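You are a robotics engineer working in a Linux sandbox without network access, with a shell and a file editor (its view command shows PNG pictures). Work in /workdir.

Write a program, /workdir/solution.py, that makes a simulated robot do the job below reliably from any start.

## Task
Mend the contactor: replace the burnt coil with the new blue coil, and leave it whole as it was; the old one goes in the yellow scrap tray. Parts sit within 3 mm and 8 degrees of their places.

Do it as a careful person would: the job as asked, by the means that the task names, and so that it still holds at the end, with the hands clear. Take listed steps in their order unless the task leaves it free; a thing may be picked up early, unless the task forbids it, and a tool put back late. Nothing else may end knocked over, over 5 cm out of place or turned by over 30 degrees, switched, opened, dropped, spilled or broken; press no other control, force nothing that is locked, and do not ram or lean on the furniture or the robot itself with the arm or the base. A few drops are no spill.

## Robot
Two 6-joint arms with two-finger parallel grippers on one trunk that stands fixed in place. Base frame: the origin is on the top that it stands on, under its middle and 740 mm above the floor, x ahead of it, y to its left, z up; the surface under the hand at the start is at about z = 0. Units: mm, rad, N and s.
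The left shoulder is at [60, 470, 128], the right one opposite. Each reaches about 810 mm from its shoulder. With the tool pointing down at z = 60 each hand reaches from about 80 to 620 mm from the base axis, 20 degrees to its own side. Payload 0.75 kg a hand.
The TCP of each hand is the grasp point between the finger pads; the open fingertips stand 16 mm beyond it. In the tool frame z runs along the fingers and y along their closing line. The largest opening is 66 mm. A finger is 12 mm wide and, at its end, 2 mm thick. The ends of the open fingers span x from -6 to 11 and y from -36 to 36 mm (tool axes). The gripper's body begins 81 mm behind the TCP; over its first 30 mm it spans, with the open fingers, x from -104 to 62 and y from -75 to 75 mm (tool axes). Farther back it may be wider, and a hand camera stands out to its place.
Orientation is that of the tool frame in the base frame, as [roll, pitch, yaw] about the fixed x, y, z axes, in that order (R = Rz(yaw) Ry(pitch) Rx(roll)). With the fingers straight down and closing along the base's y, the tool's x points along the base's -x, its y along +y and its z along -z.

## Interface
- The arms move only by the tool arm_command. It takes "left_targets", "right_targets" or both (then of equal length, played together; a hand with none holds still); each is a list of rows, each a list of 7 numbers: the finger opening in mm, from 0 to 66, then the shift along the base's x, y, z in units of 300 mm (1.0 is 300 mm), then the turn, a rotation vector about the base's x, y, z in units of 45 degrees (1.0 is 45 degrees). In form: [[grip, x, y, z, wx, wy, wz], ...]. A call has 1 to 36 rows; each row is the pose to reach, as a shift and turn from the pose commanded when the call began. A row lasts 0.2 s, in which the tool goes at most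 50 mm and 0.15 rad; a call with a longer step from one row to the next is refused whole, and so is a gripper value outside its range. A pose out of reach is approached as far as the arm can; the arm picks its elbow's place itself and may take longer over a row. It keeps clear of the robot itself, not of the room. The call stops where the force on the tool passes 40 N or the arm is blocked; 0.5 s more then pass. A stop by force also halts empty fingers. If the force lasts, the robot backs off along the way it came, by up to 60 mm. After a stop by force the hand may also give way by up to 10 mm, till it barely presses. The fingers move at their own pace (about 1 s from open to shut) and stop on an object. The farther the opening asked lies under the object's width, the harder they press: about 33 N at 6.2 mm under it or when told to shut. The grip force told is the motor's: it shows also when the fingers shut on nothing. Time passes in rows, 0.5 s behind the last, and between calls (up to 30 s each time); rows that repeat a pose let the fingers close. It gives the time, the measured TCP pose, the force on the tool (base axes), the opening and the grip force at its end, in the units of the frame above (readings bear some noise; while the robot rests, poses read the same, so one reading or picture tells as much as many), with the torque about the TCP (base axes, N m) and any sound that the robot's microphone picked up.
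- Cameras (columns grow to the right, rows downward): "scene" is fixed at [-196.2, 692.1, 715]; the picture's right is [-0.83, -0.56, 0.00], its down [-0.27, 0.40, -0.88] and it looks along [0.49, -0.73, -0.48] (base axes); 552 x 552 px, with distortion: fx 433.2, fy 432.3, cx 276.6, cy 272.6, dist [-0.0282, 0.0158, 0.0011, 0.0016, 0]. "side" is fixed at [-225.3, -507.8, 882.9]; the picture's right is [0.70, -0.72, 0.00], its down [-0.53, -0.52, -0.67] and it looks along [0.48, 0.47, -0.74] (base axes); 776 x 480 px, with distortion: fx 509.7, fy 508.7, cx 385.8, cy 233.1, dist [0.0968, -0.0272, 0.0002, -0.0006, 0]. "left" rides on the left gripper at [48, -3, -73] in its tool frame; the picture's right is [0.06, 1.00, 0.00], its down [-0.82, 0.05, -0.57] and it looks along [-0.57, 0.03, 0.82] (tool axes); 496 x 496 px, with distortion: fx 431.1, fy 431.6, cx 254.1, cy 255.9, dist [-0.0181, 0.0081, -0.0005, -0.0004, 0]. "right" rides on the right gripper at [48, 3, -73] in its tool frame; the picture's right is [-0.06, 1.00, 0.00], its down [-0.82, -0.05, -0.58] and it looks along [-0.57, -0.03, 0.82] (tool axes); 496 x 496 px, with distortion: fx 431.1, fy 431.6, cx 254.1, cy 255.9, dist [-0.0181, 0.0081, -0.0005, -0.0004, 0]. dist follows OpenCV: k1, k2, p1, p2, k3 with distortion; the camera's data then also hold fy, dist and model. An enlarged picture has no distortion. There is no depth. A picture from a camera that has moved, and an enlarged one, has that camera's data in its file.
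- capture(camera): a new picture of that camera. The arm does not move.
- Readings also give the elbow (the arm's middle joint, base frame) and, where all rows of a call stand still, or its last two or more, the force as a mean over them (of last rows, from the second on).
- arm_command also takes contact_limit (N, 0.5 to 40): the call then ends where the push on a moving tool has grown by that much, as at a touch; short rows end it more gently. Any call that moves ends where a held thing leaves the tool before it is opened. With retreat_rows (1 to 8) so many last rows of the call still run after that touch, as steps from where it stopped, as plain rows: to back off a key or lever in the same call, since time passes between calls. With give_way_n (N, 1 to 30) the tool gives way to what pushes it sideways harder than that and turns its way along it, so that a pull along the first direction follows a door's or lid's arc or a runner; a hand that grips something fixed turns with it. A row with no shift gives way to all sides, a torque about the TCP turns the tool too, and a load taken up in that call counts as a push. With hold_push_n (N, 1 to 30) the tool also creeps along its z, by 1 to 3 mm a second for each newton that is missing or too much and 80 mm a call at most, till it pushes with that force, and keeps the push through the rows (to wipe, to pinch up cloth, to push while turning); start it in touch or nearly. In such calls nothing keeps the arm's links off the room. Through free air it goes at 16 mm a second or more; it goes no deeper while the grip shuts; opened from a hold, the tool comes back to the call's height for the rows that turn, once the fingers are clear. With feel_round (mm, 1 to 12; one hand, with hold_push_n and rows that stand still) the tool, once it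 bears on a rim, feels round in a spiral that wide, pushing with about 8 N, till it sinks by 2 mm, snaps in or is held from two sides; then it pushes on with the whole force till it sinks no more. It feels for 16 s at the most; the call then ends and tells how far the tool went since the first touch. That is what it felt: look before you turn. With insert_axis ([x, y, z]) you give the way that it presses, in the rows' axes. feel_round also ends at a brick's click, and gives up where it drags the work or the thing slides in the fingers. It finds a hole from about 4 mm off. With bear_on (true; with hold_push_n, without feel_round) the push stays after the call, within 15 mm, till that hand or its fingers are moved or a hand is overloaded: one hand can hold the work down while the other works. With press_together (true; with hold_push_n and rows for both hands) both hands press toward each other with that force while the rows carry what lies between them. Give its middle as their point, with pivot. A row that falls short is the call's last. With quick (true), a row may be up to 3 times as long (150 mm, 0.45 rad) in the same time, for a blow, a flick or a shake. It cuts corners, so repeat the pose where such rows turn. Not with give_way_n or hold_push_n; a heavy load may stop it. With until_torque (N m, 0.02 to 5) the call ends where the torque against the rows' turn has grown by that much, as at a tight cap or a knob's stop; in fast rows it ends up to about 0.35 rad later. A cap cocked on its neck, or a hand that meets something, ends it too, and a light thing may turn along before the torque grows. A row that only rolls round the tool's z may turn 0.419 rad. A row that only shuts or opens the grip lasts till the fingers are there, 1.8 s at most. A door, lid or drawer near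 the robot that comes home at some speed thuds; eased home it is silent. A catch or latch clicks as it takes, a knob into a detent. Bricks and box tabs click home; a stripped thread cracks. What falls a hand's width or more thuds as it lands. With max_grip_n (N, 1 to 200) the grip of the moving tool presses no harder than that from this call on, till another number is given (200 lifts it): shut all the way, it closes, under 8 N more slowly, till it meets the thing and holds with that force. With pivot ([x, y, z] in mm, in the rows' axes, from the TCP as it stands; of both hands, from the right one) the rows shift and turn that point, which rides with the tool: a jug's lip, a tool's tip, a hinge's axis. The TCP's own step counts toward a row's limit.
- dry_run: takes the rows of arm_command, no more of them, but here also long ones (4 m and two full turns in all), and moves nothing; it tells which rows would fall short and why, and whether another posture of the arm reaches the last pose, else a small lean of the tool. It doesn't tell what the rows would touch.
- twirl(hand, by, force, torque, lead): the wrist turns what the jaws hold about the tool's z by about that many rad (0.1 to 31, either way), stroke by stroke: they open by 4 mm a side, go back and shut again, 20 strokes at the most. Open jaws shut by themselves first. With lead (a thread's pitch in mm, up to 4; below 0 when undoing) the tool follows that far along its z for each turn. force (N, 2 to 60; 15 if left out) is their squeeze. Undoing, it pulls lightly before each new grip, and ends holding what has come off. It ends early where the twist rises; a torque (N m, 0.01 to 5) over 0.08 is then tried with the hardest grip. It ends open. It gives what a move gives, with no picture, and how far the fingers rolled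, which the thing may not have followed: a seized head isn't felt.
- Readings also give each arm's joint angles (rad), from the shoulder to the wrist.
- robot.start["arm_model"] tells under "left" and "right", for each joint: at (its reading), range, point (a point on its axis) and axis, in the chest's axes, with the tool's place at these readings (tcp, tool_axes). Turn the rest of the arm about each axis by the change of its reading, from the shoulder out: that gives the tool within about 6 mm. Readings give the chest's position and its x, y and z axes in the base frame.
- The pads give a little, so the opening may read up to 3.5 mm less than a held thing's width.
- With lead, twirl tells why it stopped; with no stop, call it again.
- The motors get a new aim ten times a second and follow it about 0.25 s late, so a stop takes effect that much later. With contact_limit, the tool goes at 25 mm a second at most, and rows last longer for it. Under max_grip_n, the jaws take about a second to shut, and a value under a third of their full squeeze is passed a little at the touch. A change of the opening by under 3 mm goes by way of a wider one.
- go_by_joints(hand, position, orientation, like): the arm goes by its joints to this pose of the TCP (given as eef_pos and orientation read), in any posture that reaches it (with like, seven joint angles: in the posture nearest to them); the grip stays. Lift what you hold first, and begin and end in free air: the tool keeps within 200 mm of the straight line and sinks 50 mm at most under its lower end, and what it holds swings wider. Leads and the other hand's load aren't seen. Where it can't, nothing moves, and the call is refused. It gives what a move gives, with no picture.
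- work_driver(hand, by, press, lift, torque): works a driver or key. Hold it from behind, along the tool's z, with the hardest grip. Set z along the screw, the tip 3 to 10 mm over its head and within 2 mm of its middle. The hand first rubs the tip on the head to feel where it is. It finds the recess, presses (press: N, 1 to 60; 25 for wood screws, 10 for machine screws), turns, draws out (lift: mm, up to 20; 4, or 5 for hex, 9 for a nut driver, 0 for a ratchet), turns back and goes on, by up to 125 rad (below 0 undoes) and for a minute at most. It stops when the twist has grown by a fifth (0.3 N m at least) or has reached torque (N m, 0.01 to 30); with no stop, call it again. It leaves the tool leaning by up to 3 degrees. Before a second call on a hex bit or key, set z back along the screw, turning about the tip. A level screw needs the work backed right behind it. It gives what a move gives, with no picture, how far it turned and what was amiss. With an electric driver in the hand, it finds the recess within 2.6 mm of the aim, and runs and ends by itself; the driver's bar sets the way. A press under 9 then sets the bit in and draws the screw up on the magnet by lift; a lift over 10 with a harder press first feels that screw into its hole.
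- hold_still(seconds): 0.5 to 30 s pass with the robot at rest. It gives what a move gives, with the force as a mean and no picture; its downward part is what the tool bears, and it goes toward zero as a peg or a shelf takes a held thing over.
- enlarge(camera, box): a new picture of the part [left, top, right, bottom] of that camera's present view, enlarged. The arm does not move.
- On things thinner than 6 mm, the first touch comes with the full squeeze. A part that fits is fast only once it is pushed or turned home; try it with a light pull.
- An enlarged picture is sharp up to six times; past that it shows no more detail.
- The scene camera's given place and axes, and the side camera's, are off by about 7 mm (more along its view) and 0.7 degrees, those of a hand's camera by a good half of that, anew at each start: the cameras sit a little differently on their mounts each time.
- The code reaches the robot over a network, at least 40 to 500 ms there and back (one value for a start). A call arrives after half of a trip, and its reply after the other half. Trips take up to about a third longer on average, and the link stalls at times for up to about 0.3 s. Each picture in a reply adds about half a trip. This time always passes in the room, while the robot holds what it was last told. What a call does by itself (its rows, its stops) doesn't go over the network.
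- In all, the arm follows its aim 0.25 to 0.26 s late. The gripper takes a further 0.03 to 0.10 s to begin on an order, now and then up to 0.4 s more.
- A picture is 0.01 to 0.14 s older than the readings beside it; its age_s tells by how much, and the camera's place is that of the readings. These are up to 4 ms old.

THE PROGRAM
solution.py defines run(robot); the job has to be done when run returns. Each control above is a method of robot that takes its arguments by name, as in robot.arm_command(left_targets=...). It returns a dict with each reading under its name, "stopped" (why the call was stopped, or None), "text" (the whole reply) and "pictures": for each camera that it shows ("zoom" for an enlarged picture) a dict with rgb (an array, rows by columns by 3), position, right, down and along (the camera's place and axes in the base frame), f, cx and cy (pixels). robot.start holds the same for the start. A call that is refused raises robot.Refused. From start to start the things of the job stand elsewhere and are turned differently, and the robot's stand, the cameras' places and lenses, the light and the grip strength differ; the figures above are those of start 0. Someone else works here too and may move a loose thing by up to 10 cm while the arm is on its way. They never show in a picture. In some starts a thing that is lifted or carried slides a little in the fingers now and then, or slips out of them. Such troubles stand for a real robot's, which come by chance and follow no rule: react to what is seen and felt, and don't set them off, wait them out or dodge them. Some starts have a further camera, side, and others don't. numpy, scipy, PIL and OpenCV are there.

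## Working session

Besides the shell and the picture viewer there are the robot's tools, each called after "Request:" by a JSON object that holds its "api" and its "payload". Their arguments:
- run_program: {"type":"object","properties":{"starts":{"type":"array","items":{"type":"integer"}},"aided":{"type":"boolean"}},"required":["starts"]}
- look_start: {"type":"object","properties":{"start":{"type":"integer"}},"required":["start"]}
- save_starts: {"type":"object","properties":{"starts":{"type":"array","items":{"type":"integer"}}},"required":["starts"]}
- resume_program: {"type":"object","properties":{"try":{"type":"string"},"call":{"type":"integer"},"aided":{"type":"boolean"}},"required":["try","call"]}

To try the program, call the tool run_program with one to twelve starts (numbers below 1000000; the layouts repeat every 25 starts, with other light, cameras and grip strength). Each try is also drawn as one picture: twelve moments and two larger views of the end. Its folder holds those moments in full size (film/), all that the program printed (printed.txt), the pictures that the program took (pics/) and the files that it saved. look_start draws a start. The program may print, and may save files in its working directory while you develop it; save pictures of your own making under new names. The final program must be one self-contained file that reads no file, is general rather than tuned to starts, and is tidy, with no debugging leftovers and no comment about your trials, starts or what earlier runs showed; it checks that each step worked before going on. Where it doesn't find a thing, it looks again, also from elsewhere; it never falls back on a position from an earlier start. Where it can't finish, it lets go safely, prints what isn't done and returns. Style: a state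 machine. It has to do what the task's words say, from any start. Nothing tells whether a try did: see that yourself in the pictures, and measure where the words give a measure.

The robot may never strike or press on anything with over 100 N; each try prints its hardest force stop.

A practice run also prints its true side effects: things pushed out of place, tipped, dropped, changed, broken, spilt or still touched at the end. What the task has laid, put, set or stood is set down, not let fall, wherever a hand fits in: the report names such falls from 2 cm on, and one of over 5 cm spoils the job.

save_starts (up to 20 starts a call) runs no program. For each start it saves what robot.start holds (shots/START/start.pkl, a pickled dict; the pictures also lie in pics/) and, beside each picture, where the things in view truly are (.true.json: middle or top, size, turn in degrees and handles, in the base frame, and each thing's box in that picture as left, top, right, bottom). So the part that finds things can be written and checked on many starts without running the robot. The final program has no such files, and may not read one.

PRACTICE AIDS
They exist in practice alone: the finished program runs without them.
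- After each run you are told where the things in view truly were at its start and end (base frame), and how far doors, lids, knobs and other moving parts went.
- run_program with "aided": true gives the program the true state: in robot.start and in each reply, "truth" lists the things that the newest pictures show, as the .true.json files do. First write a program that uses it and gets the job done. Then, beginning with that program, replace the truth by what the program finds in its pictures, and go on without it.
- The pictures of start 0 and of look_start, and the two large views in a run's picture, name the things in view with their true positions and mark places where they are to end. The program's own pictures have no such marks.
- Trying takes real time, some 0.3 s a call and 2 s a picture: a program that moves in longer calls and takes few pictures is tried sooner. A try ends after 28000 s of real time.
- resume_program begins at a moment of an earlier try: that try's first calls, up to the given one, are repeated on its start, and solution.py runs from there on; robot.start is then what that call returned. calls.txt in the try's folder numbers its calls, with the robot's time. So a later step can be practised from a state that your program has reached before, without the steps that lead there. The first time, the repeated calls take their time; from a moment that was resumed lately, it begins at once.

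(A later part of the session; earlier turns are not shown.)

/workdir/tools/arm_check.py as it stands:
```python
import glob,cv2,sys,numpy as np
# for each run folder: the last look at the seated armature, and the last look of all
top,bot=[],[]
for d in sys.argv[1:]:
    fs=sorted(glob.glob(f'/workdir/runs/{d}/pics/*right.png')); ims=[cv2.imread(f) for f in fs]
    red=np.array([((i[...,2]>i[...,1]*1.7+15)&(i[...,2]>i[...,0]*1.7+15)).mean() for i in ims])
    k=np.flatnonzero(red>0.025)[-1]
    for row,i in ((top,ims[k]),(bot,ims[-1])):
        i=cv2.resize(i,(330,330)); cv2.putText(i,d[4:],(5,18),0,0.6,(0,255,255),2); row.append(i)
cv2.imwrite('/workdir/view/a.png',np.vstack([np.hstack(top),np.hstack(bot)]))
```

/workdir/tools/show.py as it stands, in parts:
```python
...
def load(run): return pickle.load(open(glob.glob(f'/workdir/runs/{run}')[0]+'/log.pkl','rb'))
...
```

View /workdir/view/a.png

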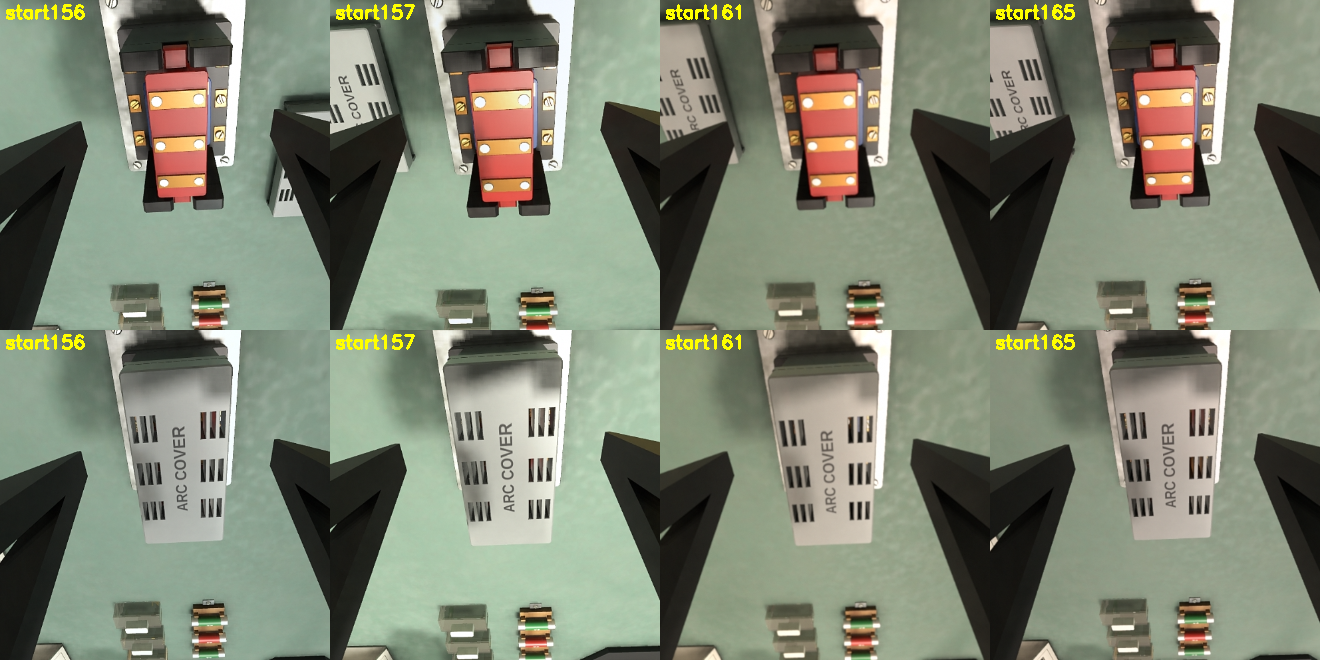

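View /workdir/runs/039_start158/film.png

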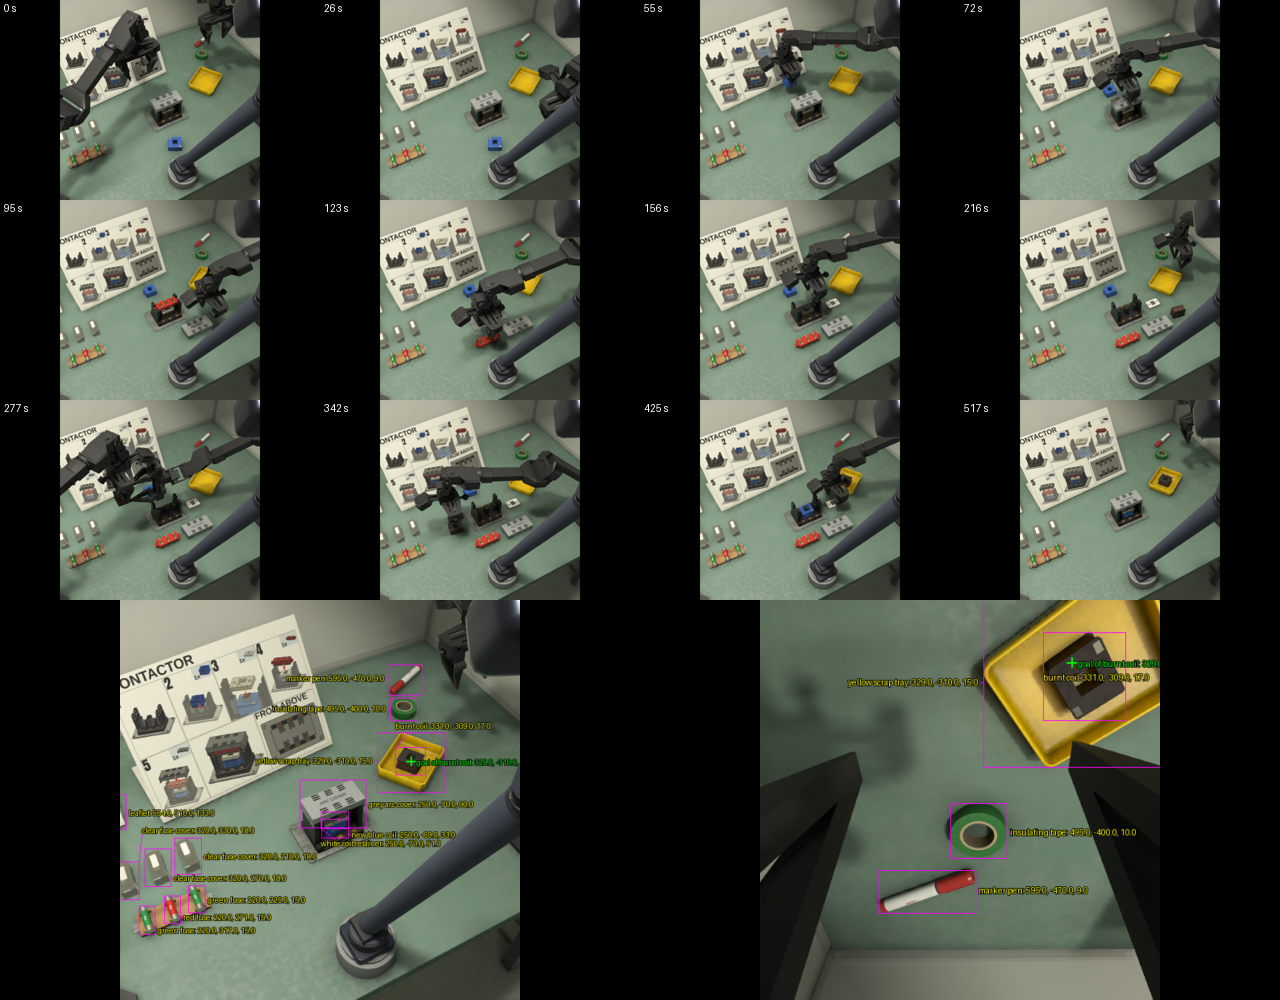

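Request:
{"api": "run_program", "payload": {"starts": [168,169,170,171,172,173,174,175,176,177,178,179]}}

```text
start 168: the program ran to its end; ended at 353 s after 278 calls; force stops 0; side effects: none; picture: runs/040_start168/film.png
truly, at the start (base frame, mm): new blue coil middle [238.0, 76.0, 13.0], turned -6.0 degrees; white coil retainer middle [250.0, -70.0, 51.0], turned -90.0 degrees; red armature middle [250.0, -70.0, 72.0], turned -90.0 degrees; grey arc cover middle [250.0, -70.0, 90.0], turned -90.0 degrees; burnt coil middle [250.0, -70.0, 33.0], turned -90.0 degrees; scrap tray top [246.0, -267.0, 4.0], turned -69.0 degrees; clear fuse cover middle [320.0, 210.0, 18.0], turned -90.0 degrees; leaflet middle [519.0, -54.0, 133.0], turned -76.0 degrees; yellow scrap tray middle [246.0, -267.0, 15.0], turned -69.0 degrees; green fuse middle [220.0, 225.0, 15.0], turned -90.0 degrees; clear fuse cover middle [320.0, 270.0, 18.0], turned -90.0 degrees; red fuse middle [220.0, 271.0, 15.0], turned -90.0 degrees; green fuse middle [220.0, 317.0, 15.0], turned -90.0 degrees; clear fuse cover middle [320.0, 330.0, 18.0], turned -90.0 degrees; insulating tape middle [495.0, -400.0, 10.0], turned 90.0 degrees
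truly, at the end (base frame, mm): new blue coil middle [250.0, -70.0, 33.0], turned -91.0 degrees; white coil retainer middle [250.0, -69.0, 51.0], turned -90.0 degrees; red armature middle [250.0, -71.0, 72.0], turned -90.0 degrees; grey arc cover middle [250.0, -70.0, 90.0], turned -90.0 degrees; burnt coil middle [249.0, -269.0, 17.0], turned -100.0 degrees; scrap tray top [246.0, -267.0, 4.0], turned -69.0 degrees; clear fuse cover middle [320.0, 330.0, 18.0], turned -90.0 degrees; clear fuse cover middle [320.0, 270.0, 18.0], turned -90.0 degrees; green fuse middle [220.0, 317.0, 15.0], turned -90.0 degrees; red fuse middle [220.0, 271.0, 15.0], turned -90.0 degrees; yellow scrap tray middle [246.0, -267.0, 15.0], turned -69.0 degrees; clear fuse cover middle [320.0, 210.0, 18.0], turned -90.0 degrees; insulating tape middle [495.0, -400.0, 10.0], turned 90.0 degrees; green fuse middle [220.0, 225.0, 15.0], turned -90.0 degrees; leaflet middle [554.0, 510.0, 133.0], turned -90.0 degrees; marker pen middle [595.0, -470.0, 9.0], turned 115.0 degrees
The contactor is mended and the burnt coil lies in the scrap tray.

start 169: the program ran to its end; ended at 355 s after 274 calls; force stops 0; side effects: none; picture: runs/040_start169/film.png
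truly, at the start (base frame, mm): new blue coil middle [322.0, 28.0, 13.0], turned -26.0 degrees; white coil retainer middle [250.0, -70.0, 51.0], turned -90.0 degrees; red armature middle [250.0, -70.0, 72.0], turned -90.0 degrees; grey arc cover middle [250.0, -70.0, 90.0], turned -90.0 degrees; burnt coil middle [250.0, -70.0, 33.0], turned -90.0 degrees; scrap tray top [265.0, -266.0, 4.0], turned -85.0 degrees; insulating tape middle [495.0, -400.0, 10.0], turned 90.0 degrees; leaflet middle [522.0, -33.0, 133.0], turned -96.0 degrees; clear fuse cover middle [320.0, 210.0, 18.0], turned -90.0 degrees; marker pen middle [595.0, -470.0, 9.0], turned 115.0 degrees; green fuse middle [220.0, 225.0, 15.0], turned -90.0 degrees; yellow scrap tray middle [265.0, -266.0, 15.0], turned -85.0 degrees; clear fuse cover middle [320.0, 270.0, 18.0], turned -90.0 degrees; red fuse middle [220.0, 271.0, 15.0], turned -90.0 degrees; green fuse middle [220.0, 317.0, 15.0], turned -90.0 degrees; clear fuse cover middle [320.0, 330.0, 18.0], turned -90.0 degrees
truly, at the end (base frame, mm): new blue coil middle [249.0, -70.0, 33.0], turned 90.0 degrees; white coil retainer middle [250.0, -70.0, 51.0], turned -90.0 degrees; red armature middle [251.0, -68.0, 72.0], turned -90.0 degrees; grey arc cover middle [250.0, -70.0, 90.0], turned -90.0 degrees; burnt coil middle [266.0, -266.0, 17.0], turned -116.0 degrees; scrap tray top [265.0, -266.0, 4.0], turned -85.0 degrees; clear fuse cover middle [320.0, 330.0, 18.0], turned -90.0 degrees; clear fuse cover middle [320.0, 270.0, 18.0], turned -90.0 degrees; green fuse middle [220.0, 317.0, 15.0], turned -90.0 degrees; yellow scrap tray middle [265.0, -266.0, 15.0], turned -85.0 degrees; red fuse middle [220.0, 271.0, 15.0], turned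 -90.0 degrees; clear fuse cover middle [320.0, 210.0, 18.0], turned -90.0 degrees; insulating tape middle [495.0, -400.0, 10.0], turned 90.0 degrees; leaflet middle [554.0, 510.0, 133.0], turned -90.0 degrees; green fuse middle [220.0, 225.0, 15.0], turned -90.0 degrees; marker pen middle [595.0, -470.0, 9.0], turned 115.0 degrees
GRASP: the armature is no longer under the hand
The contactor is mended and the burnt coil lies in the scrap tray.

start 170: the program ran to its end; ended at 334 s after 245 calls; force stops 0; side effects: none; picture: runs/040_start170/film.png
truly, at the start (base frame, mm): new blue coil middle [113.0, -78.0, 13.0], turned 61.0 degrees; white coil retainer middle [250.0, -120.0, 51.0], turned -90.0 degrees; grey arc cover middle [250.0, -120.0, 90.0], turned -90.0 degrees; burnt coil middle [250.0, -120.0, 33.0], turned -90.0 degrees; scrap tray top [298.0, -316.0, 4.0], turned -67.0 degrees; leaflet middle [554.0, 460.0, 133.0], turned -90.0 degrees; insulating tape middle [495.0, -450.0, 10.0], turned 90.0 degrees; yellow scrap tray middle [298.0, -316.0, 15.0], turned -67.0 degrees; clear fuse cover middle [320.0, 280.0, 18.0], turned -90.0 degrees; marker pen middle [595.0, -520.0, 9.0], turned 115.0 degrees; clear fuse cover middle [320.0, 220.0, 18.0], turned -90.0 degrees; green fuse middle [220.0, 267.0, 15.0], turned -90.0 degrees; red fuse middle [220.0, 221.0, 15.0], turned -90.0 degrees; clear fuse cover middle [320.0, 160.0, 18.0], turned -90.0 degrees; green fuse middle [220.0, 175.0, 15.0], turned -90.0 degrees
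truly, at the end (base frame, mm): new blue coil middle [250.0, -119.0, 33.0], turned 90.0 degrees; white coil retainer middle [251.0, -120.0, 51.0], turned -90.0 degrees; grey arc cover middle [250.0, -120.0, 90.0], turned -90.0 degrees; burnt coil middle [299.0, -316.0, 17.0], turned -126.0 degrees; scrap tray top [298.0, -316.0, 4.0], turned -67.0 degrees; clear fuse cover middle [320.0, 280.0, 18.0], turned -90.0 degrees; yellow scrap tray middle [298.0, -316.0, 15.0], turned -67.0 degrees; green fuse middle [220.0, 267.0, 15.0], turned -90.0 degrees; clear fuse cover middle [320.0, 220.0, 18.0], turned -90.0 degrees; leaflet middle [554.0, 460.0, 133.0], turned -90.0 degrees; red fuse middle [220.0, 221.0, 15.0], turned -90.0 degrees; insulating tape middle [495.0, -450.0, 10.0], turned 90.0 degrees; clear fuse cover middle [320.0, 160.0, 18.0], turned -90.0 degrees; green fuse middle [220.0, 175.0, 15.0], turned -90.0 degrees; marker pen middle [595.0, -520.0, 9.0], turned 115.0 degrees; leaflet middle [527.0, -37.0, 133.0], turned -84.0 degrees
GRASP: the new coil is no longer under the hand
The contactor is mended and the burnt coil lies in the scrap tray.

start 171: the program ran to its end; ended at 377 s after 272 calls; force stops 0; side effects: none; picture: runs/040_start171/film.png
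truly, at the start (base frame, mm): new blue coil middle [233.0, 137.0, 13.0], turned 46.0 degrees; white coil retainer middle [250.0, -70.0, 51.0], turned -90.0 degrees; red armature middle [250.0, -70.0, 72.0], turned -90.0 degrees; grey arc cover middle [250.0, -70.0, 90.0], turned -90.0 degrees; burnt coil middle [250.0, -70.0, 33.0], turned -90.0 degrees; scrap tray top [220.0, -257.0, 4.0], turned -104.0 degrees; leaflet middle [482.0, 39.0, 133.0], turned -95.0 degrees; clear fuse cover middle [320.0, 210.0, 18.0], turned -90.0 degrees; yellow scrap tray middle [220.0, -257.0, 15.0], turned -104.0 degrees; green fuse middle [220.0, 225.0, 15.0], turned -90.0 degrees; clear fuse cover middle [320.0, 270.0, 18.0], turned -90.0 degrees; red fuse middle [220.0, 271.0, 15.0], turned -90.0 degrees; clear fuse cover middle [320.0, 330.0, 18.0], turned -90.0 degrees; green fuse middle [220.0, 317.0, 15.0], turned -90.0 degrees; insulating tape middle [495.0, -400.0, 10.0], turned 90.0 degrees
truly, at the end (base frame, mm): new blue coil middle [250.0, -70.0, 33.0], turned 90.0 degrees; white coil retainer middle [250.0, -70.0, 51.0], turned -90.0 degrees; red armature middle [251.0, -69.0, 72.0], turned -90.0 degrees; grey arc cover middle [250.0, -70.0, 90.0], turned -90.0 degrees; burnt coil middle [222.0, -261.0, 17.0], turned -104.0 degrees; scrap tray top [220.0, -257.0, 4.0], turned -104.0 degrees; clear fuse cover middle [320.0, 330.0, 18.0], turned -90.0 degrees; clear fuse cover middle [320.0, 270.0, 18.0], turned -90.0 degrees; green fuse middle [220.0, 317.0, 15.0], turned -90.0 degrees; red fuse middle [220.0, 271.0, 15.0], turned -90.0 degrees; insulating tape middle [495.0, -400.0, 10.0], turned 90.0 degrees; yellow scrap tray middle [220.0, -257.0, 15.0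], turned -104.0 degrees; leaflet middle [554.0, 510.0, 133.0], turned -90.0 degrees; clear fuse cover middle [320.0, 210.0, 18.0], turned -90.0 degrees; green fuse middle [220.0, 225.0, 15.0], turned -90.0 degrees; marker pen middle [595.0, -470.0, 9.0], turned 115.0 degrees
The contactor is mended and the burnt coil lies in the scrap tray.

start 172: the program ran to its end; ended at 456 s after 305 calls; force stops 0; side effects: none; picture: runs/040_start172/film.png
truly, at the start (base frame, mm): new blue coil middle [207.0, 131.0, 13.0], turned -137.0 degrees; white coil retainer middle [250.0, -70.0, 51.0], turned -90.0 degrees; grey arc cover middle [250.0, -70.0, 90.0], turned -90.0 degrees; burnt coil middle [250.0, -70.0, 33.0], turned -90.0 degrees; scrap tray top [222.0, -230.0, 4.0], turned -77.0 degrees; leaflet middle [446.0, -110.0, 133.0], turned -92.0 degrees; yellow scrap tray middle [222.0, -230.0, 15.0], turned -77.0 degrees; clear fuse cover middle [320.0, 210.0, 18.0], turned -90.0 degrees; green fuse middle [220.0, 225.0, 15.0], turned -90.0 degrees; insulating tape middle [495.0, -400.0, 10.0], turned 90.0 degrees; clear fuse cover middle [320.0, 270.0, 18.0], turned -90.0 degrees; red fuse middle [220.0, 271.0, 15.0], turned -90.0 degrees; green fuse middle [220.0, 317.0, 15.0], turned -90.0 degrees; clear fuse cover middle [320.0, 330.0, 18.0], turned -90.0 degrees; marker pen middle [595.0, -470.0, 9.0], turned 115.0 degrees
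truly, at the end (base frame, mm): new blue coil middle [250.0, -70.0, 33.0], turned -89.0 degrees; white coil retainer middle [251.0, -69.0, 51.0], turned -90.0 degrees; grey arc cover middle [250.0, -70.0, 90.0], turned -90.0 degrees; burnt coil middle [223.0, -229.0, 17.0], turned -107.0 degrees; scrap tray top [222.0, -230.0, 4.0], turned -77.0 degrees; clear fuse cover middle [320.0, 330.0, 18.0], turned -90.0 degrees; green fuse middle [220.0, 317.0, 15.0], turned -90.0 degrees; clear fuse cover middle [320.0, 270.0, 18.0], turned -90.0 degrees; red fuse middle [220.0, 271.0, 15.0], turned -90.0 degrees; clear fuse cover middle [320.0, 210.0, 18.0], turned -90.0 degrees; green fuse middle [220.0, 225.0, 15.0], turned -90.0 degrees; insulating tape middle [495.0, -400.0, 10.0], turned 90.0 degrees; yellow scrap tray middle [222.0, -230.0, 15.0], turned -77.0 degrees; leaflet middle [554.0, 510.0, 133.0], turned -90.0 degrees; leaflet middle [446.0, -110.0, 133.0], turned -92.0 degrees; marker pen middle [595.0, -470.0, 9.0], turned 115.0 degrees
LIFT: the burnt coil slipped out of the fingers
FIT: the arc cover slipped out of the fingers
The contactor is mended and the burnt coil lies in the scrap tray.

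start 173: the program ran to its end; ended at 359 s after 261 calls; force stops 0; side effects: none; picture: runs/040_start173/film.png
truly, at the start (base frame, mm): new blue coil middle [75.0, 68.0, 13.0], turned -67.0 degrees; white coil retainer middle [250.0, -70.0, 51.0], turned -90.0 degrees; red armature middle [250.0, -70.0, 72.0], turned -90.0 degrees; grey arc cover middle [250.0, -70.0, 90.0], turned -90.0 degrees; burnt coil middle [250.0, -70.0, 33.0], turned -90.0 degrees; scrap tray top [214.0, -290.0, 4.0], turned -63.0 degrees; leaflet middle [554.0, 510.0, 133.0], turned -90.0 degrees; yellow scrap tray middle [214.0, -290.0, 15.0], turned -63.0 degrees; clear fuse cover middle [320.0, 330.0, 18.0], turned -90.0 degrees; leaflet middle [439.0, -55.0, 133.0], turned -88.0 degrees; clear fuse cover middle [320.0, 270.0, 18.0], turned -90.0 degrees; insulating tape middle [495.0, -400.0, 10.0], turned 90.0 degrees; green fuse middle [220.0, 317.0, 15.0], turned -90.0 degrees; red fuse middle [220.0, 271.0, 15.0], turned -90.0 degrees; clear fuse cover middle [320.0, 210.0, 18.0], turned -90.0 degrees; green fuse middle [220.0, 225.0, 15.0], turned -90.0 degrees
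truly, at the end (base frame, mm): new blue coil middle [250.0, -70.0, 33.0], turned -90.0 degrees; white coil retainer middle [251.0, -69.0, 51.0], turned -90.0 degrees; red armature middle [250.0, -70.0, 72.0], turned -90.0 degrees; grey arc cover middle [250.0, -70.0, 90.0], turned -90.0 degrees; burnt coil middle [210.0, -288.0, 17.0], turned -92.0 degrees; scrap tray top [214.0, -290.0, 4.0], turned -63.0 degrees; clear fuse cover middle [320.0, 330.0, 18.0], turned -90.0 degrees; clear fuse cover middle [320.0, 270.0, 18.0], turned -90.0 degrees; green fuse middle [220.0, 317.0, 15.0], turned -90.0 degrees; red fuse middle [220.0, 271.0, 15.0], turned -90.0 degrees; yellow scrap tray middle [214.0, -290.0, 15.0], turned -63.0 degrees; clear fuse cover middle [320.0, 210.0, 18.0], turned -90.0 degrees; insulating tape middle [495.0, -400.0, 10.0], turned 90.0 degrees; green fuse middle [220.0, 225.0, 15.0], turned -90.0 degrees; leaflet middle [554.0, 510.0, 133.0], turned -90.0 degrees; marker pen middle [595.0, -470.0, 9.0], turned 115.0 degrees
The contactor is mended and the burnt coil lies in the scrap tray.

start 174: the program ran to its end; ended at 389 s after 283 calls; force stops 0; side effects: none; picture: runs/040_start174/film.png
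truly, at the start (base frame, mm): new blue coil middle [275.0, 61.0, 13.0], turned -173.0 degrees; white coil retainer middle [250.0, -70.0, 51.0], turned -90.0 degrees; grey arc cover middle [250.0, -70.0, 90.0], turned -90.0 degrees; burnt coil middle [250.0, -70.0, 33.0], turned -90.0 degrees; scrap tray top [276.0, -241.0, 4.0], turned -78.0 degrees; leaflet middle [554.0, 510.0, 133.0], turned -90.0 degrees; yellow scrap tray middle [276.0, -241.0, 15.0], turned -78.0 degrees; clear fuse cover middle [320.0, 330.0, 18.0], turned -90.0 degrees; insulating tape middle [495.0, -400.0, 10.0], turned 90.0 degrees; clear fuse cover middle [320.0, 270.0, 18.0], turned -90.0 degrees; green fuse middle [220.0, 317.0, 15.0], turned -90.0 degrees; red fuse middle [220.0, 271.0, 15.0], turned -90.0 degrees; clear fuse cover middle [320.0, 210.0, 18.0], turned -90.0 degrees; marker pen middle [595.0, -470.0, 9.0], turned 115.0 degrees; green fuse middle [220.0, 225.0, 15.0], turned -90.0 degrees; leaflet middle [533.0, 15.0, 133.0], turned -74.0 degrees
truly, at the end (base frame, mm): new blue coil middle [250.0, -70.0, 33.0], turned 89.0 degrees; white coil retainer middle [250.0, -69.0, 51.0], turned -90.0 degrees; grey arc cover middle [250.0, -70.0, 90.0], turned -90.0 degrees; burnt coil middle [278.0, -242.0, 17.0], turned -108.0 degrees; scrap tray top [276.0, -241.0, 4.0], turned -78.0 degrees; clear fuse cover middle [320.0, 330.0, 18.0], turned -90.0 degrees; green fuse middle [220.0, 317.0, 15.0], turned -90.0 degrees; clear fuse cover middle [320.0, 270.0, 18.0], turned -90.0 degrees; red fuse middle [220.0, 271.0, 15.0], turned -90.0 degrees; yellow scrap tray middle [276.0, -241.0, 15.0], turned -78.0 degrees; clear fuse cover middle [320.0, 210.0, 18.0], turned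 -90.0 degrees; green fuse middle [220.0, 225.0, 15.0], turned -90.0 degrees; insulating tape middle [495.0, -400.0, 10.0], turned 90.0 degrees; leaflet middle [554.0, 510.0, 133.0], turned -90.0 degrees; marker pen middle [595.0, -470.0, 9.0], turned 115.0 degrees
The contactor is mended and the burnt coil lies in the scrap tray.

start 175: the program ran to its end; ended at 420 s after 277 calls; force stops 0; side effects: none; picture: runs/040_start175/film.png
truly, at the start (base frame, mm): new blue coil middle [359.0, -128.0, 13.0], turned 43.0 degrees; white coil retainer middle [250.0, -70.0, 51.0], turned -90.0 degrees; red armature middle [250.0, -70.0, 72.0], turned -90.0 degrees; grey arc cover middle [250.0, -70.0, 90.0], turned -90.0 degrees; burnt coil middle [250.0, -70.0, 33.0], turned -90.0 degrees; scrap tray top [130.0, -291.0, 4.0], turned -55.0 degrees; clear fuse cover middle [320.0, 330.0, 18.0], turned -90.0 degrees; leaflet middle [554.0, 510.0, 133.0], turned -90.0 degrees; green fuse middle [220.0, 317.0, 15.0], turned -90.0 degrees; clear fuse cover middle [320.0, 270.0, 18.0], turned -90.0 degrees; insulating tape middle [495.0, -400.0, 10.0], turned 90.0 degrees; red fuse middle [220.0, 271.0, 15.0], turned -90.0 degrees; yellow scrap tray middle [130.0, -291.0, 15.0], turned -55.0 degrees; clear fuse cover middle [320.0, 210.0, 18.0], turned -90.0 degrees; green fuse middle [220.0, 225.0, 15.0], turned -90.0 degrees; marker pen middle [595.0, -470.0, 9.0], turned 115.0 degrees
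truly, at the end (base frame, mm): new blue coil middle [250.0, -70.0, 33.0], turned 90.0 degrees; white coil retainer middle [249.0, -69.0, 51.0], turned -90.0 degrees; red armature middle [250.0, -70.0, 72.0], turned -90.0 degrees; grey arc cover middle [250.0, -70.0, 90.0], turned -90.0 degrees; burnt coil middle [128.0, -290.0, 17.0], turned -84.0 degrees; scrap tray top [130.0, -291.0, 4.0], turned -55.0 degrees; clear fuse cover middle [320.0, 330.0, 18.0], turned -90.0 degrees; green fuse middle [220.0, 317.0, 15.0], turned -90.0 degrees; clear fuse cover middle [320.0, 270.0, 18.0], turned -90.0 degrees; red fuse middle [220.0, 271.0, 15.0], turned -90.0 degrees; clear fuse cover middle [320.0, 210.0, 18.0], turned -90.0 degrees; insulating tape middle [495.0, -400.0, 10.0], turned 90.0 degrees; green fuse middle [220.0, 225.0, 15.0], turned -90.0 degrees; leaflet middle [554.0, 510.0, 133.0], turned -90.0 degrees; yellow scrap tray middle [130.0, -291.0, 15.0], turned -55.0 degrees; marker pen middle [595.0, -470.0, 9.0], turned 115.0 degrees
GRASP: the retainer is no longer under the hand
The contactor is mended and the burnt coil lies in the scrap tray.

start 176: the program ran to its end; ended at 357 s after 248 calls; force stops 0; side effects: none; picture: runs/040_start176/film.png
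truly, at the start (base frame, mm): new blue coil middle [109.0, 4.0, 13.0], turned -176.0 degrees; white coil retainer middle [250.0, -70.0, 51.0], turned -90.0 degrees; grey arc cover middle [250.0, -70.0, 90.0], turned -90.0 degrees; burnt coil middle [250.0, -70.0, 33.0], turned -90.0 degrees; scrap tray top [200.0, -255.0, 4.0], turned -92.0 degrees; clear fuse cover middle [320.0, 330.0, 18.0], turned -90.0 degrees; leaflet middle [554.0, 510.0, 133.0], turned -90.0 degrees; green fuse middle [220.0, 317.0, 15.0], turned -90.0 degrees; yellow scrap tray middle [200.0, -255.0, 15.0], turned -92.0 degrees; clear fuse cover middle [320.0, 270.0, 18.0], turned -90.0 degrees; red fuse middle [220.0, 271.0, 15.0], turned -90.0 degrees; clear fuse cover middle [320.0, 210.0, 18.0], turned -90.0 degrees; green fuse middle [220.0, 225.0, 15.0], turned -90.0 degrees; insulating tape middle [495.0, -400.0, 10.0], turned 90.0 degrees
truly, at the end (base frame, mm): new blue coil middle [251.0, -69.0, 33.0], turned -90.0 degrees; white coil retainer middle [250.0, -70.0, 51.0], turned -90.0 degrees; grey arc cover middle [250.0, -70.0, 90.0], turned -90.0 degrees; burnt coil middle [200.0, -255.0, 17.0], turned -92.0 degrees; scrap tray top [200.0, -255.0, 4.0], turned -92.0 degrees; clear fuse cover middle [320.0, 330.0, 18.0], turned -90.0 degrees; green fuse middle [220.0, 317.0, 15.0], turned -90.0 degrees; clear fuse cover middle [320.0, 270.0, 18.0], turned -90.0 degrees; red fuse middle [220.0, 271.0, 15.0], turned -90.0 degrees; yellow scrap tray middle [200.0, -255.0, 15.0], turned -92.0 degrees; clear fuse cover middle [320.0, 210.0, 18.0], turned -90.0 degrees; insulating tape middle [495.0, -400.0, 10.0], turned 90.0 degrees; leaflet middle [554.0, 510.0, 133.0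], turned -90.0 degrees; green fuse middle [220.0, 225.0, 15.0], turned -90.0 degrees; marker pen middle [595.0, -470.0, 9.0], turned 115.0 degrees; leaflet middle [516.0, -31.0, 133.0], turned -82.0 degrees
SCRAP: the burnt coil slipped out of the fingers
The contactor is mended and the burnt coil lies in the scrap tray.

start 177: the program ran to its end; ended at 522 s after 372 calls; force stops 0; side effects: none; picture: runs/040_start177/film.png
truly, at the start (base frame, mm): new blue coil middle [236.0, 95.0, 13.0], turned -149.0 degrees; white coil retainer middle [250.0, -70.0, 51.0], turned -90.0 degrees; red armature middle [250.0, -70.0, 72.0], turned -90.0 degrees; grey arc cover middle [250.0, -70.0, 90.0], turned -90.0 degrees; burnt coil middle [250.0, -70.0, 33.0], turned -90.0 degrees; scrap tray top [202.0, -289.0, 4.0], turned -69.0 degrees; leaflet middle [554.0, 510.0, 133.0], turned -90.0 degrees; leaflet middle [476.0, -80.0, 133.0], turned -94.0 degrees; clear fuse cover middle [320.0, 330.0, 18.0], turned -90.0 degrees; yellow scrap tray middle [202.0, -289.0, 15.0], turned -69.0 degrees; clear fuse cover middle [320.0, 270.0, 18.0], turned -90.0 degrees; insulating tape middle [495.0, -400.0, 10.0], turned 90.0 degrees; green fuse middle [220.0, 317.0, 15.0], turned -90.0 degrees; red fuse middle [220.0, 271.0, 15.0], turned -90.0 degrees; clear fuse cover middle [320.0, 210.0, 18.0], turned -90.0 degrees; green fuse middle [220.0, 225.0, 15.0], turned -90.0 degrees
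truly, at the end (base frame, mm): new blue coil middle [250.0, -69.0, 33.0], turned -90.0 degrees; white coil retainer middle [251.0, -69.0, 51.0], turned -90.0 degrees; red armature middle [251.0, -68.0, 72.0], turned -90.0 degrees; grey arc cover middle [250.0, -70.0, 90.0], turned -90.0 degrees; burnt coil middle [204.0, -288.0, 17.0], turned -99.0 degrees; scrap tray top [202.0, -289.0, 4.0], turned -69.0 degrees; clear fuse cover middle [320.0, 330.0, 18.0], turned -90.0 degrees; clear fuse cover middle [320.0, 270.0, 18.0], turned -90.0 degrees; green fuse middle [220.0, 317.0, 15.0], turned -90.0 degrees; red fuse middle [220.0, 271.0, 15.0], turned -90.0 degrees; yellow scrap tray middle [202.0, -289.0, 15.0], turned -69.0 degrees; insulating tape middle [495.0, -400.0, 10.0], turned 90.0 degrees; clear fuse cover middle [320.0, 210.0, 18.0], turned -90.0 degrees; leaflet middle [554.0, 510.0, 133.0], turned -90.0 degrees; green fuse middle [220.0, 225.0, 15.0], turned -90.0 degrees; marker pen middle [595.0, -470.0, 9.0], turned 115.0 degrees
FIT: the armature slipped out of the fingers
The contactor is mended and the burnt coil lies in the scrap tray.

start 178: the program ran to its end; ended at 317 s after 237 calls; force stops 0; side effects: none; picture: runs/040_start178/film.png
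truly, at the start (base frame, mm): new blue coil middle [120.0, -16.0, 13.0], turned 7.0 degrees; white coil retainer middle [250.0, -70.0, 51.0], turned -90.0 degrees; red armature middle [250.0, -70.0, 72.0], turned -90.0 degrees; grey arc cover middle [250.0, -70.0, 90.0], turned -90.0 degrees; burnt coil middle [250.0, -70.0, 33.0], turned -90.0 degrees; scrap tray top [163.0, -217.0, 4.0], turned -113.0 degrees; clear fuse cover middle [320.0, 330.0, 18.0], turned -90.0 degrees; leaflet middle [554.0, 510.0, 133.0], turned -90.0 degrees; green fuse middle [220.0, 317.0, 15.0], turned -90.0 degrees; clear fuse cover middle [320.0, 270.0, 18.0], turned -90.0 degrees; yellow scrap tray middle [163.0, -217.0, 15.0], turned -113.0 degrees; red fuse middle [220.0, 271.0, 15.0], turned -90.0 degrees; clear fuse cover middle [320.0, 210.0, 18.0], turned -90.0 degrees; green fuse middle [220.0, 225.0, 15.0], turned -90.0 degrees; insulating tape middle [495.0, -400.0, 10.0], turned 90.0 degrees; leaflet middle [515.0, -15.0, 133.0], turned -79.0 degrees
truly, at the end (base frame, mm): new blue coil middle [249.0, -69.0, 33.0], turned 90.0 degrees; white coil retainer middle [249.0, -69.0, 51.0], turned -90.0 degrees; red armature middle [251.0, -68.0, 72.0], turned -90.0 degrees; grey arc cover middle [250.0, -70.0, 90.0], turned -90.0 degrees; burnt coil middle [163.0, -215.0, 17.0], turned -83.0 degrees; scrap tray top [163.0, -217.0, 4.0], turned -113.0 degrees; clear fuse cover middle [320.0, 330.0, 18.0], turned -90.0 degrees; green fuse middle [220.0, 317.0, 15.0], turned -90.0 degrees; clear fuse cover middle [320.0, 270.0, 18.0], turned -90.0 degrees; red fuse middle [220.0, 271.0, 15.0], turned -90.0 degrees; clear fuse cover middle [320.0, 210.0, 18.0], turned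 -90.0 degrees; insulating tape middle [495.0, -400.0, 10.0], turned 90.0 degrees; green fuse middle [220.0, 225.0, 15.0], turned -90.0 degrees; leaflet middle [554.0, 510.0, 133.0], turned -90.0 degrees; yellow scrap tray middle [163.0, -217.0, 15.0], turned -113.0 degrees; marker pen middle [595.0, -470.0, 9.0], turned 115.0 degrees
The contactor is mended and the burnt coil lies in the scrap tray.

start 179: the program ran to its end; ended at 316 s after 245 calls; force stops 0; side effects: none; picture: runs/040_start179/film.png
truly, at the start (base frame, mm): new blue coil middle [125.0, 43.0, 13.0], turned -72.0 degrees; white coil retainer middle [250.0, -70.0, 51.0], turned -90.0 degrees; red armature middle [250.0, -70.0, 72.0], turned -90.0 degrees; grey arc cover middle [250.0, -70.0, 90.0], turned -90.0 degrees; burnt coil middle [250.0, -70.0, 33.0], turned -90.0 degrees; scrap tray top [318.0, -303.0, 4.0], turned -84.0 degrees; clear fuse cover middle [320.0, 210.0, 18.0], turned -90.0 degrees; green fuse middle [220.0, 225.0, 15.0], turned -90.0 degrees; leaflet middle [547.0, -41.0, 133.0], turned -81.0 degrees; yellow scrap tray middle [318.0, -303.0, 15.0], turned -84.0 degrees; clear fuse cover middle [320.0, 270.0, 18.0], turned -90.0 degrees; red fuse middle [220.0, 271.0, 15.0], turned -90.0 degrees; green fuse middle [220.0, 317.0, 15.0], turned -90.0 degrees; clear fuse cover middle [320.0, 330.0, 18.0], turned -90.0 degrees; insulating tape middle [495.0, -400.0, 10.0], turned 90.0 degrees
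truly, at the end (base frame, mm): new blue coil middle [250.0, -69.0, 33.0], turned -90.0 degrees; white coil retainer middle [250.0, -70.0, 51.0], turned -90.0 degrees; red armature middle [251.0, -68.0, 72.0], turned -90.0 degrees; grey arc cover middle [250.0, -70.0, 90.0], turned -90.0 degrees; burnt coil middle [322.0, -303.0, 17.0], turned -114.0 degrees; scrap tray top [319.0, -303.0, 4.0], turned -84.0 degrees; clear fuse cover middle [320.0, 330.0, 18.0], turned -90.0 degrees; yellow scrap tray middle [319.0, -303.0, 15.0], turned -84.0 degrees; green fuse middle [220.0, 317.0, 15.0], turned -90.0 degrees; clear fuse cover middle [320.0, 270.0, 18.0], turned -90.0 degrees; red fuse middle [220.0, 271.0, 15.0], turned -90.0 degrees; clear fuse cover middle [320.0, 210.0, 18.0], turned -90.0 degrees; green fuse middle [220.0, 225.0, 15.0], turned -90.0 degrees; insulating tape middle [495.0, -400.0, 10.0], turned 90.0 degrees; leaflet middle [554.0, 510.0, 133.0], turned -90.0 degrees; marker pen middle [595.0, -470.0, 9.0], turned 115.0 degrees
The contactor is mended and the burnt coil lies in the scrap tray.
```

Request:
{"api": "run_program", "payload": {"starts": [180]}}

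```text
start 180: the program ran to its end; ended at 513 s after 288 calls; force stops 0; side effects: none; picture: runs/041_start180/film.png
truly, at the start (base frame, mm): new blue coil middle [311.0, 90.0, 13.0], turned 43.0 degrees; white coil retainer middle [250.0, -70.0, 51.0], turned -90.0 degrees; red armature middle [250.0, -70.0, 72.0], turned -90.0 degrees; grey arc cover middle [250.0, -70.0, 90.0], turned -90.0 degrees; burnt coil middle [250.0, -70.0, 33.0], turned -90.0 degrees; leaflet middle [491.0, -106.0, 133.0], turned -89.0 degrees; clear fuse cover middle [320.0, 210.0, 18.0], turned -90.0 degrees; clear fuse cover middle [320.0, 270.0, 18.0], turned -90.0 degrees; green fuse middle [220.0, 225.0, 15.0], turned -90.0 degrees; red fuse middle [220.0, 271.0, 15.0], turned -90.0 degrees; yellow scrap tray middle [136.0, -283.0, 15.0], turned -114.0 degrees; clear fuse cover middle [320.0, 330.0, 18.0], turned -90.0 degrees; green fuse middle [220.0, 317.0, 15.0], turned -90.0 degrees; insulating tape middle [495.0, -400.0, 10.0], turned 90.0 degrees
truly, at the end (base frame, mm): new blue coil middle [250.0, -70.0, 33.0], turned 90.0 degrees; white coil retainer middle [251.0, -69.0, 51.0], turned -90.0 degrees; red armature middle [250.0, -69.0, 72.0], turned -90.0 degrees; grey arc cover middle [250.0, -70.0, 90.0], turned -90.0 degrees; burnt coil middle [138.0, -283.0, 17.0], turned -83.0 degrees; clear fuse cover middle [320.0, 330.0, 18.0], turned -90.0 degrees; green fuse middle [220.0, 317.0, 15.0], turned -90.0 degrees; clear fuse cover middle [320.0, 270.0, 18.0], turned -90.0 degrees; red fuse middle [220.0, 271.0, 15.0], turned -90.0 degrees; clear fuse cover middle [320.0, 210.0, 18.0], turned -90.0 degrees; green fuse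 middle [220.0, 225.0, 15.0], turned -90.0 degrees; insulating tape middle [495.0, -400.0, 10.0], turned 90.0 degrees; yellow scrap tray middle [136.0, -283.0, 15.0], turned -114.0 degrees; leaflet middle [554.0, 510.0, 133.0], turned -90.0 degrees; leaflet middle [491.0, -106.0, 133.0], turned -89.0 degrees; marker pen middle [595.0, -470.0, 9.0], turned 115.0 degrees
PARK: the arc cover slipped out of the fingers
The contactor is mended and the burnt coil lies in the scrap tray.
```

```bash
cd /workdir && python tools/arm_check.py 040_start170 040_start172 040_start174 040_start176 && cp view/a.png view/b.png && head -5 runs/039_start159/printed.txt && cmp solution.py final_v6.py && cmp solution.py runs/041_start180/solution.py && echo same && python - <<'E'
import glob,cv2,json,numpy as np
# consecutive close looks (camera hardly moved) between which a large patch of the picture changed
top,bot=[],[]
for d in ['039_start159','039_start162','039_start166','040_start169','040_start170','040_start175']:
    fs=sorted(glob.glob(f'runs/{d}/pics/*right.png'))
    J=[json.load(open(f[:-3]+'json')) for f in fs]
    P=np.array([j['position'] for j in J])
    print(d,[ (fs[i].split('/')[-1][:3],int(P[i,2])) for i in range(1,len(fs)) if P[i,2]>P[i-1,2]+25 and P[i,2]>190][5:])
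E
```

```text
GRASP: the retainer is no longer under the hand
The contactor is mended and the burnt coil lies in the scrap tray.
same
039_start159 [('223', 248), ('249', 194), ('262', 196), ('278', 192), ('294', 226), ('310', 196), ('326', 243)]
039_start162 [('186', 194), ('201', 190), ('218', 198), ('234', 196), ('261', 228), ('274', 243), ('318', 197), ('332', 245)]
039_start166 [('160', 278), ('213', 200), ('227', 190), ('241', 191), ('257', 194), ('271', 196), ('285', 223), ('299', 197), ('313', 239)]
040_start169 [('174', 194), ('191', 192), ('213', 196), ('225', 250), ('254', 200), ('276', 227), ('291', 200), ('309', 244)]
040_start170 [('148', 220), ('150', 291), ('168', 202), ('189', 193), ('203', 190), ('217', 196), ('233', 197), ('249', 226), ('265', 197), ('279', 243)]
040_start175 [('171', 195), ('184', 251), ('238', 193), ('252', 197), ('269', 200), ('285', 227), ('300', 199), ('316', 244)]
```

View /workdir/view/b.png

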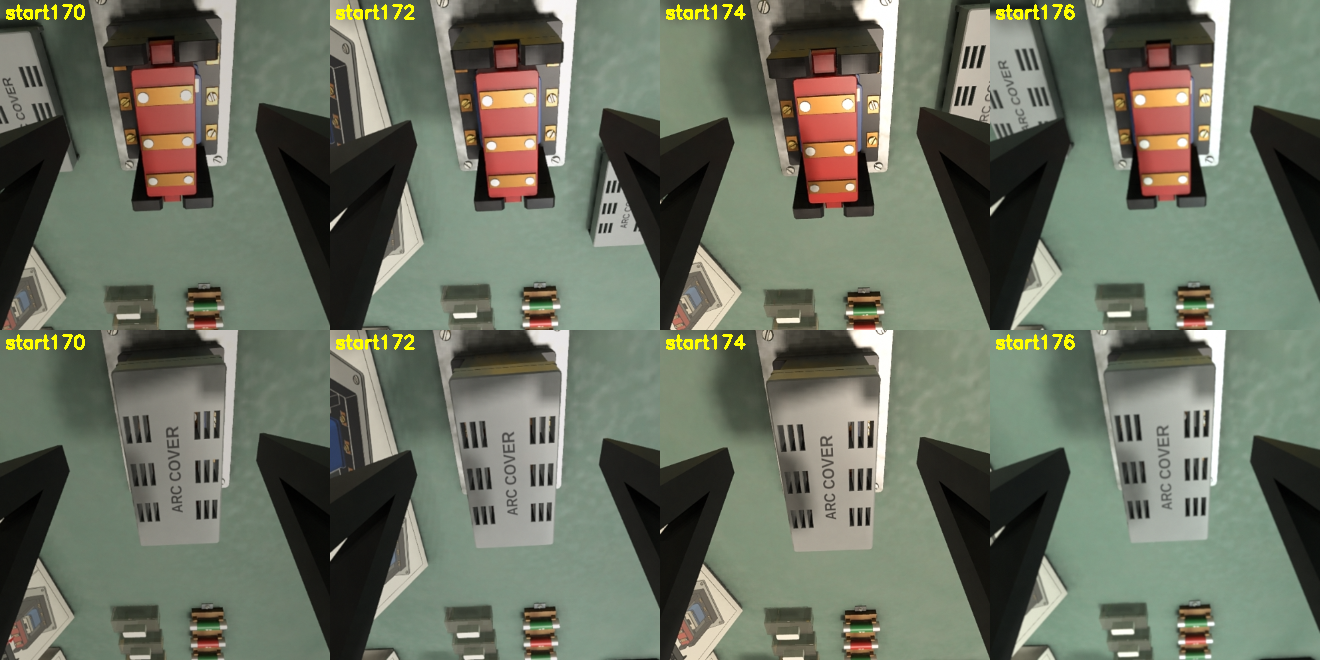

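```bash
cd /workdir && python - <<'E'
import glob,cv2,numpy as np
cols=[]
for d,n in [('039_start159','223'),('039_start162','274'),('039_start166','160'),('040_start169','225'),('040_start170','148'),('040_start175','184')]:
    fs=sorted(glob.glob(f'runs/{d}/pics/*right.png')); k=[f.split('/')[-1][:3] for f in fs].index(n)
    col=[]
    for f in fs[k-2:k+1]:
        i=cv2.resize(cv2.imread(f),(230,230)); cv2.putText(i,d[9:]+':'+f.split('/')[-1][:3],(4,14),0,0.5,(0,255,255),1); col.append(i)
    cols.append(np.vstack(col))
cv2.imwrite('view/a.png',np.hstack(cols))
E
grep -c slipped runs/039_*/printed.txt runs/04[01]_*/printed.txt | grep -v ':0'
```

```text
runs/039_start158/printed.txt:2
runs/039_start161/printed.txt:2
runs/039_start165/printed.txt:1
runs/040_start172/printed.txt:2
runs/040_start176/printed.txt:1
runs/040_start177/printed.txt:1
runs/041_start180/printed.txt:1
```

View /workdir/view/a.png

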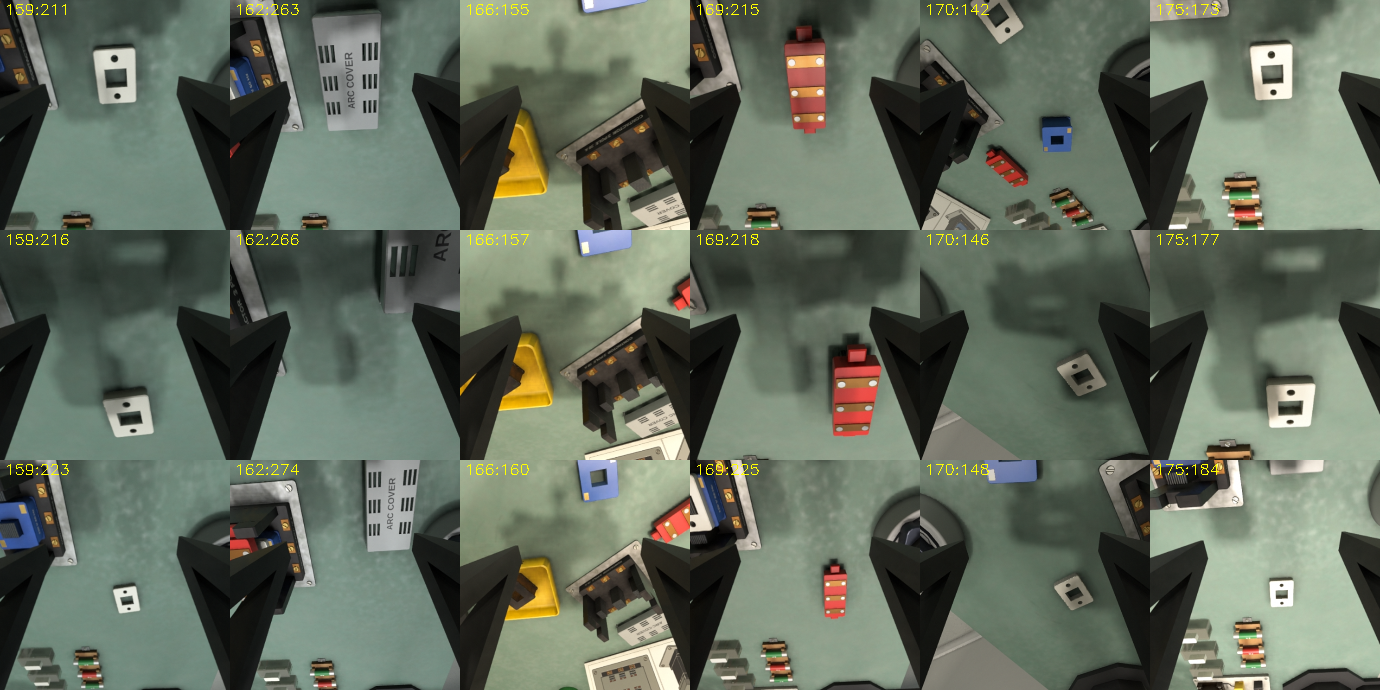

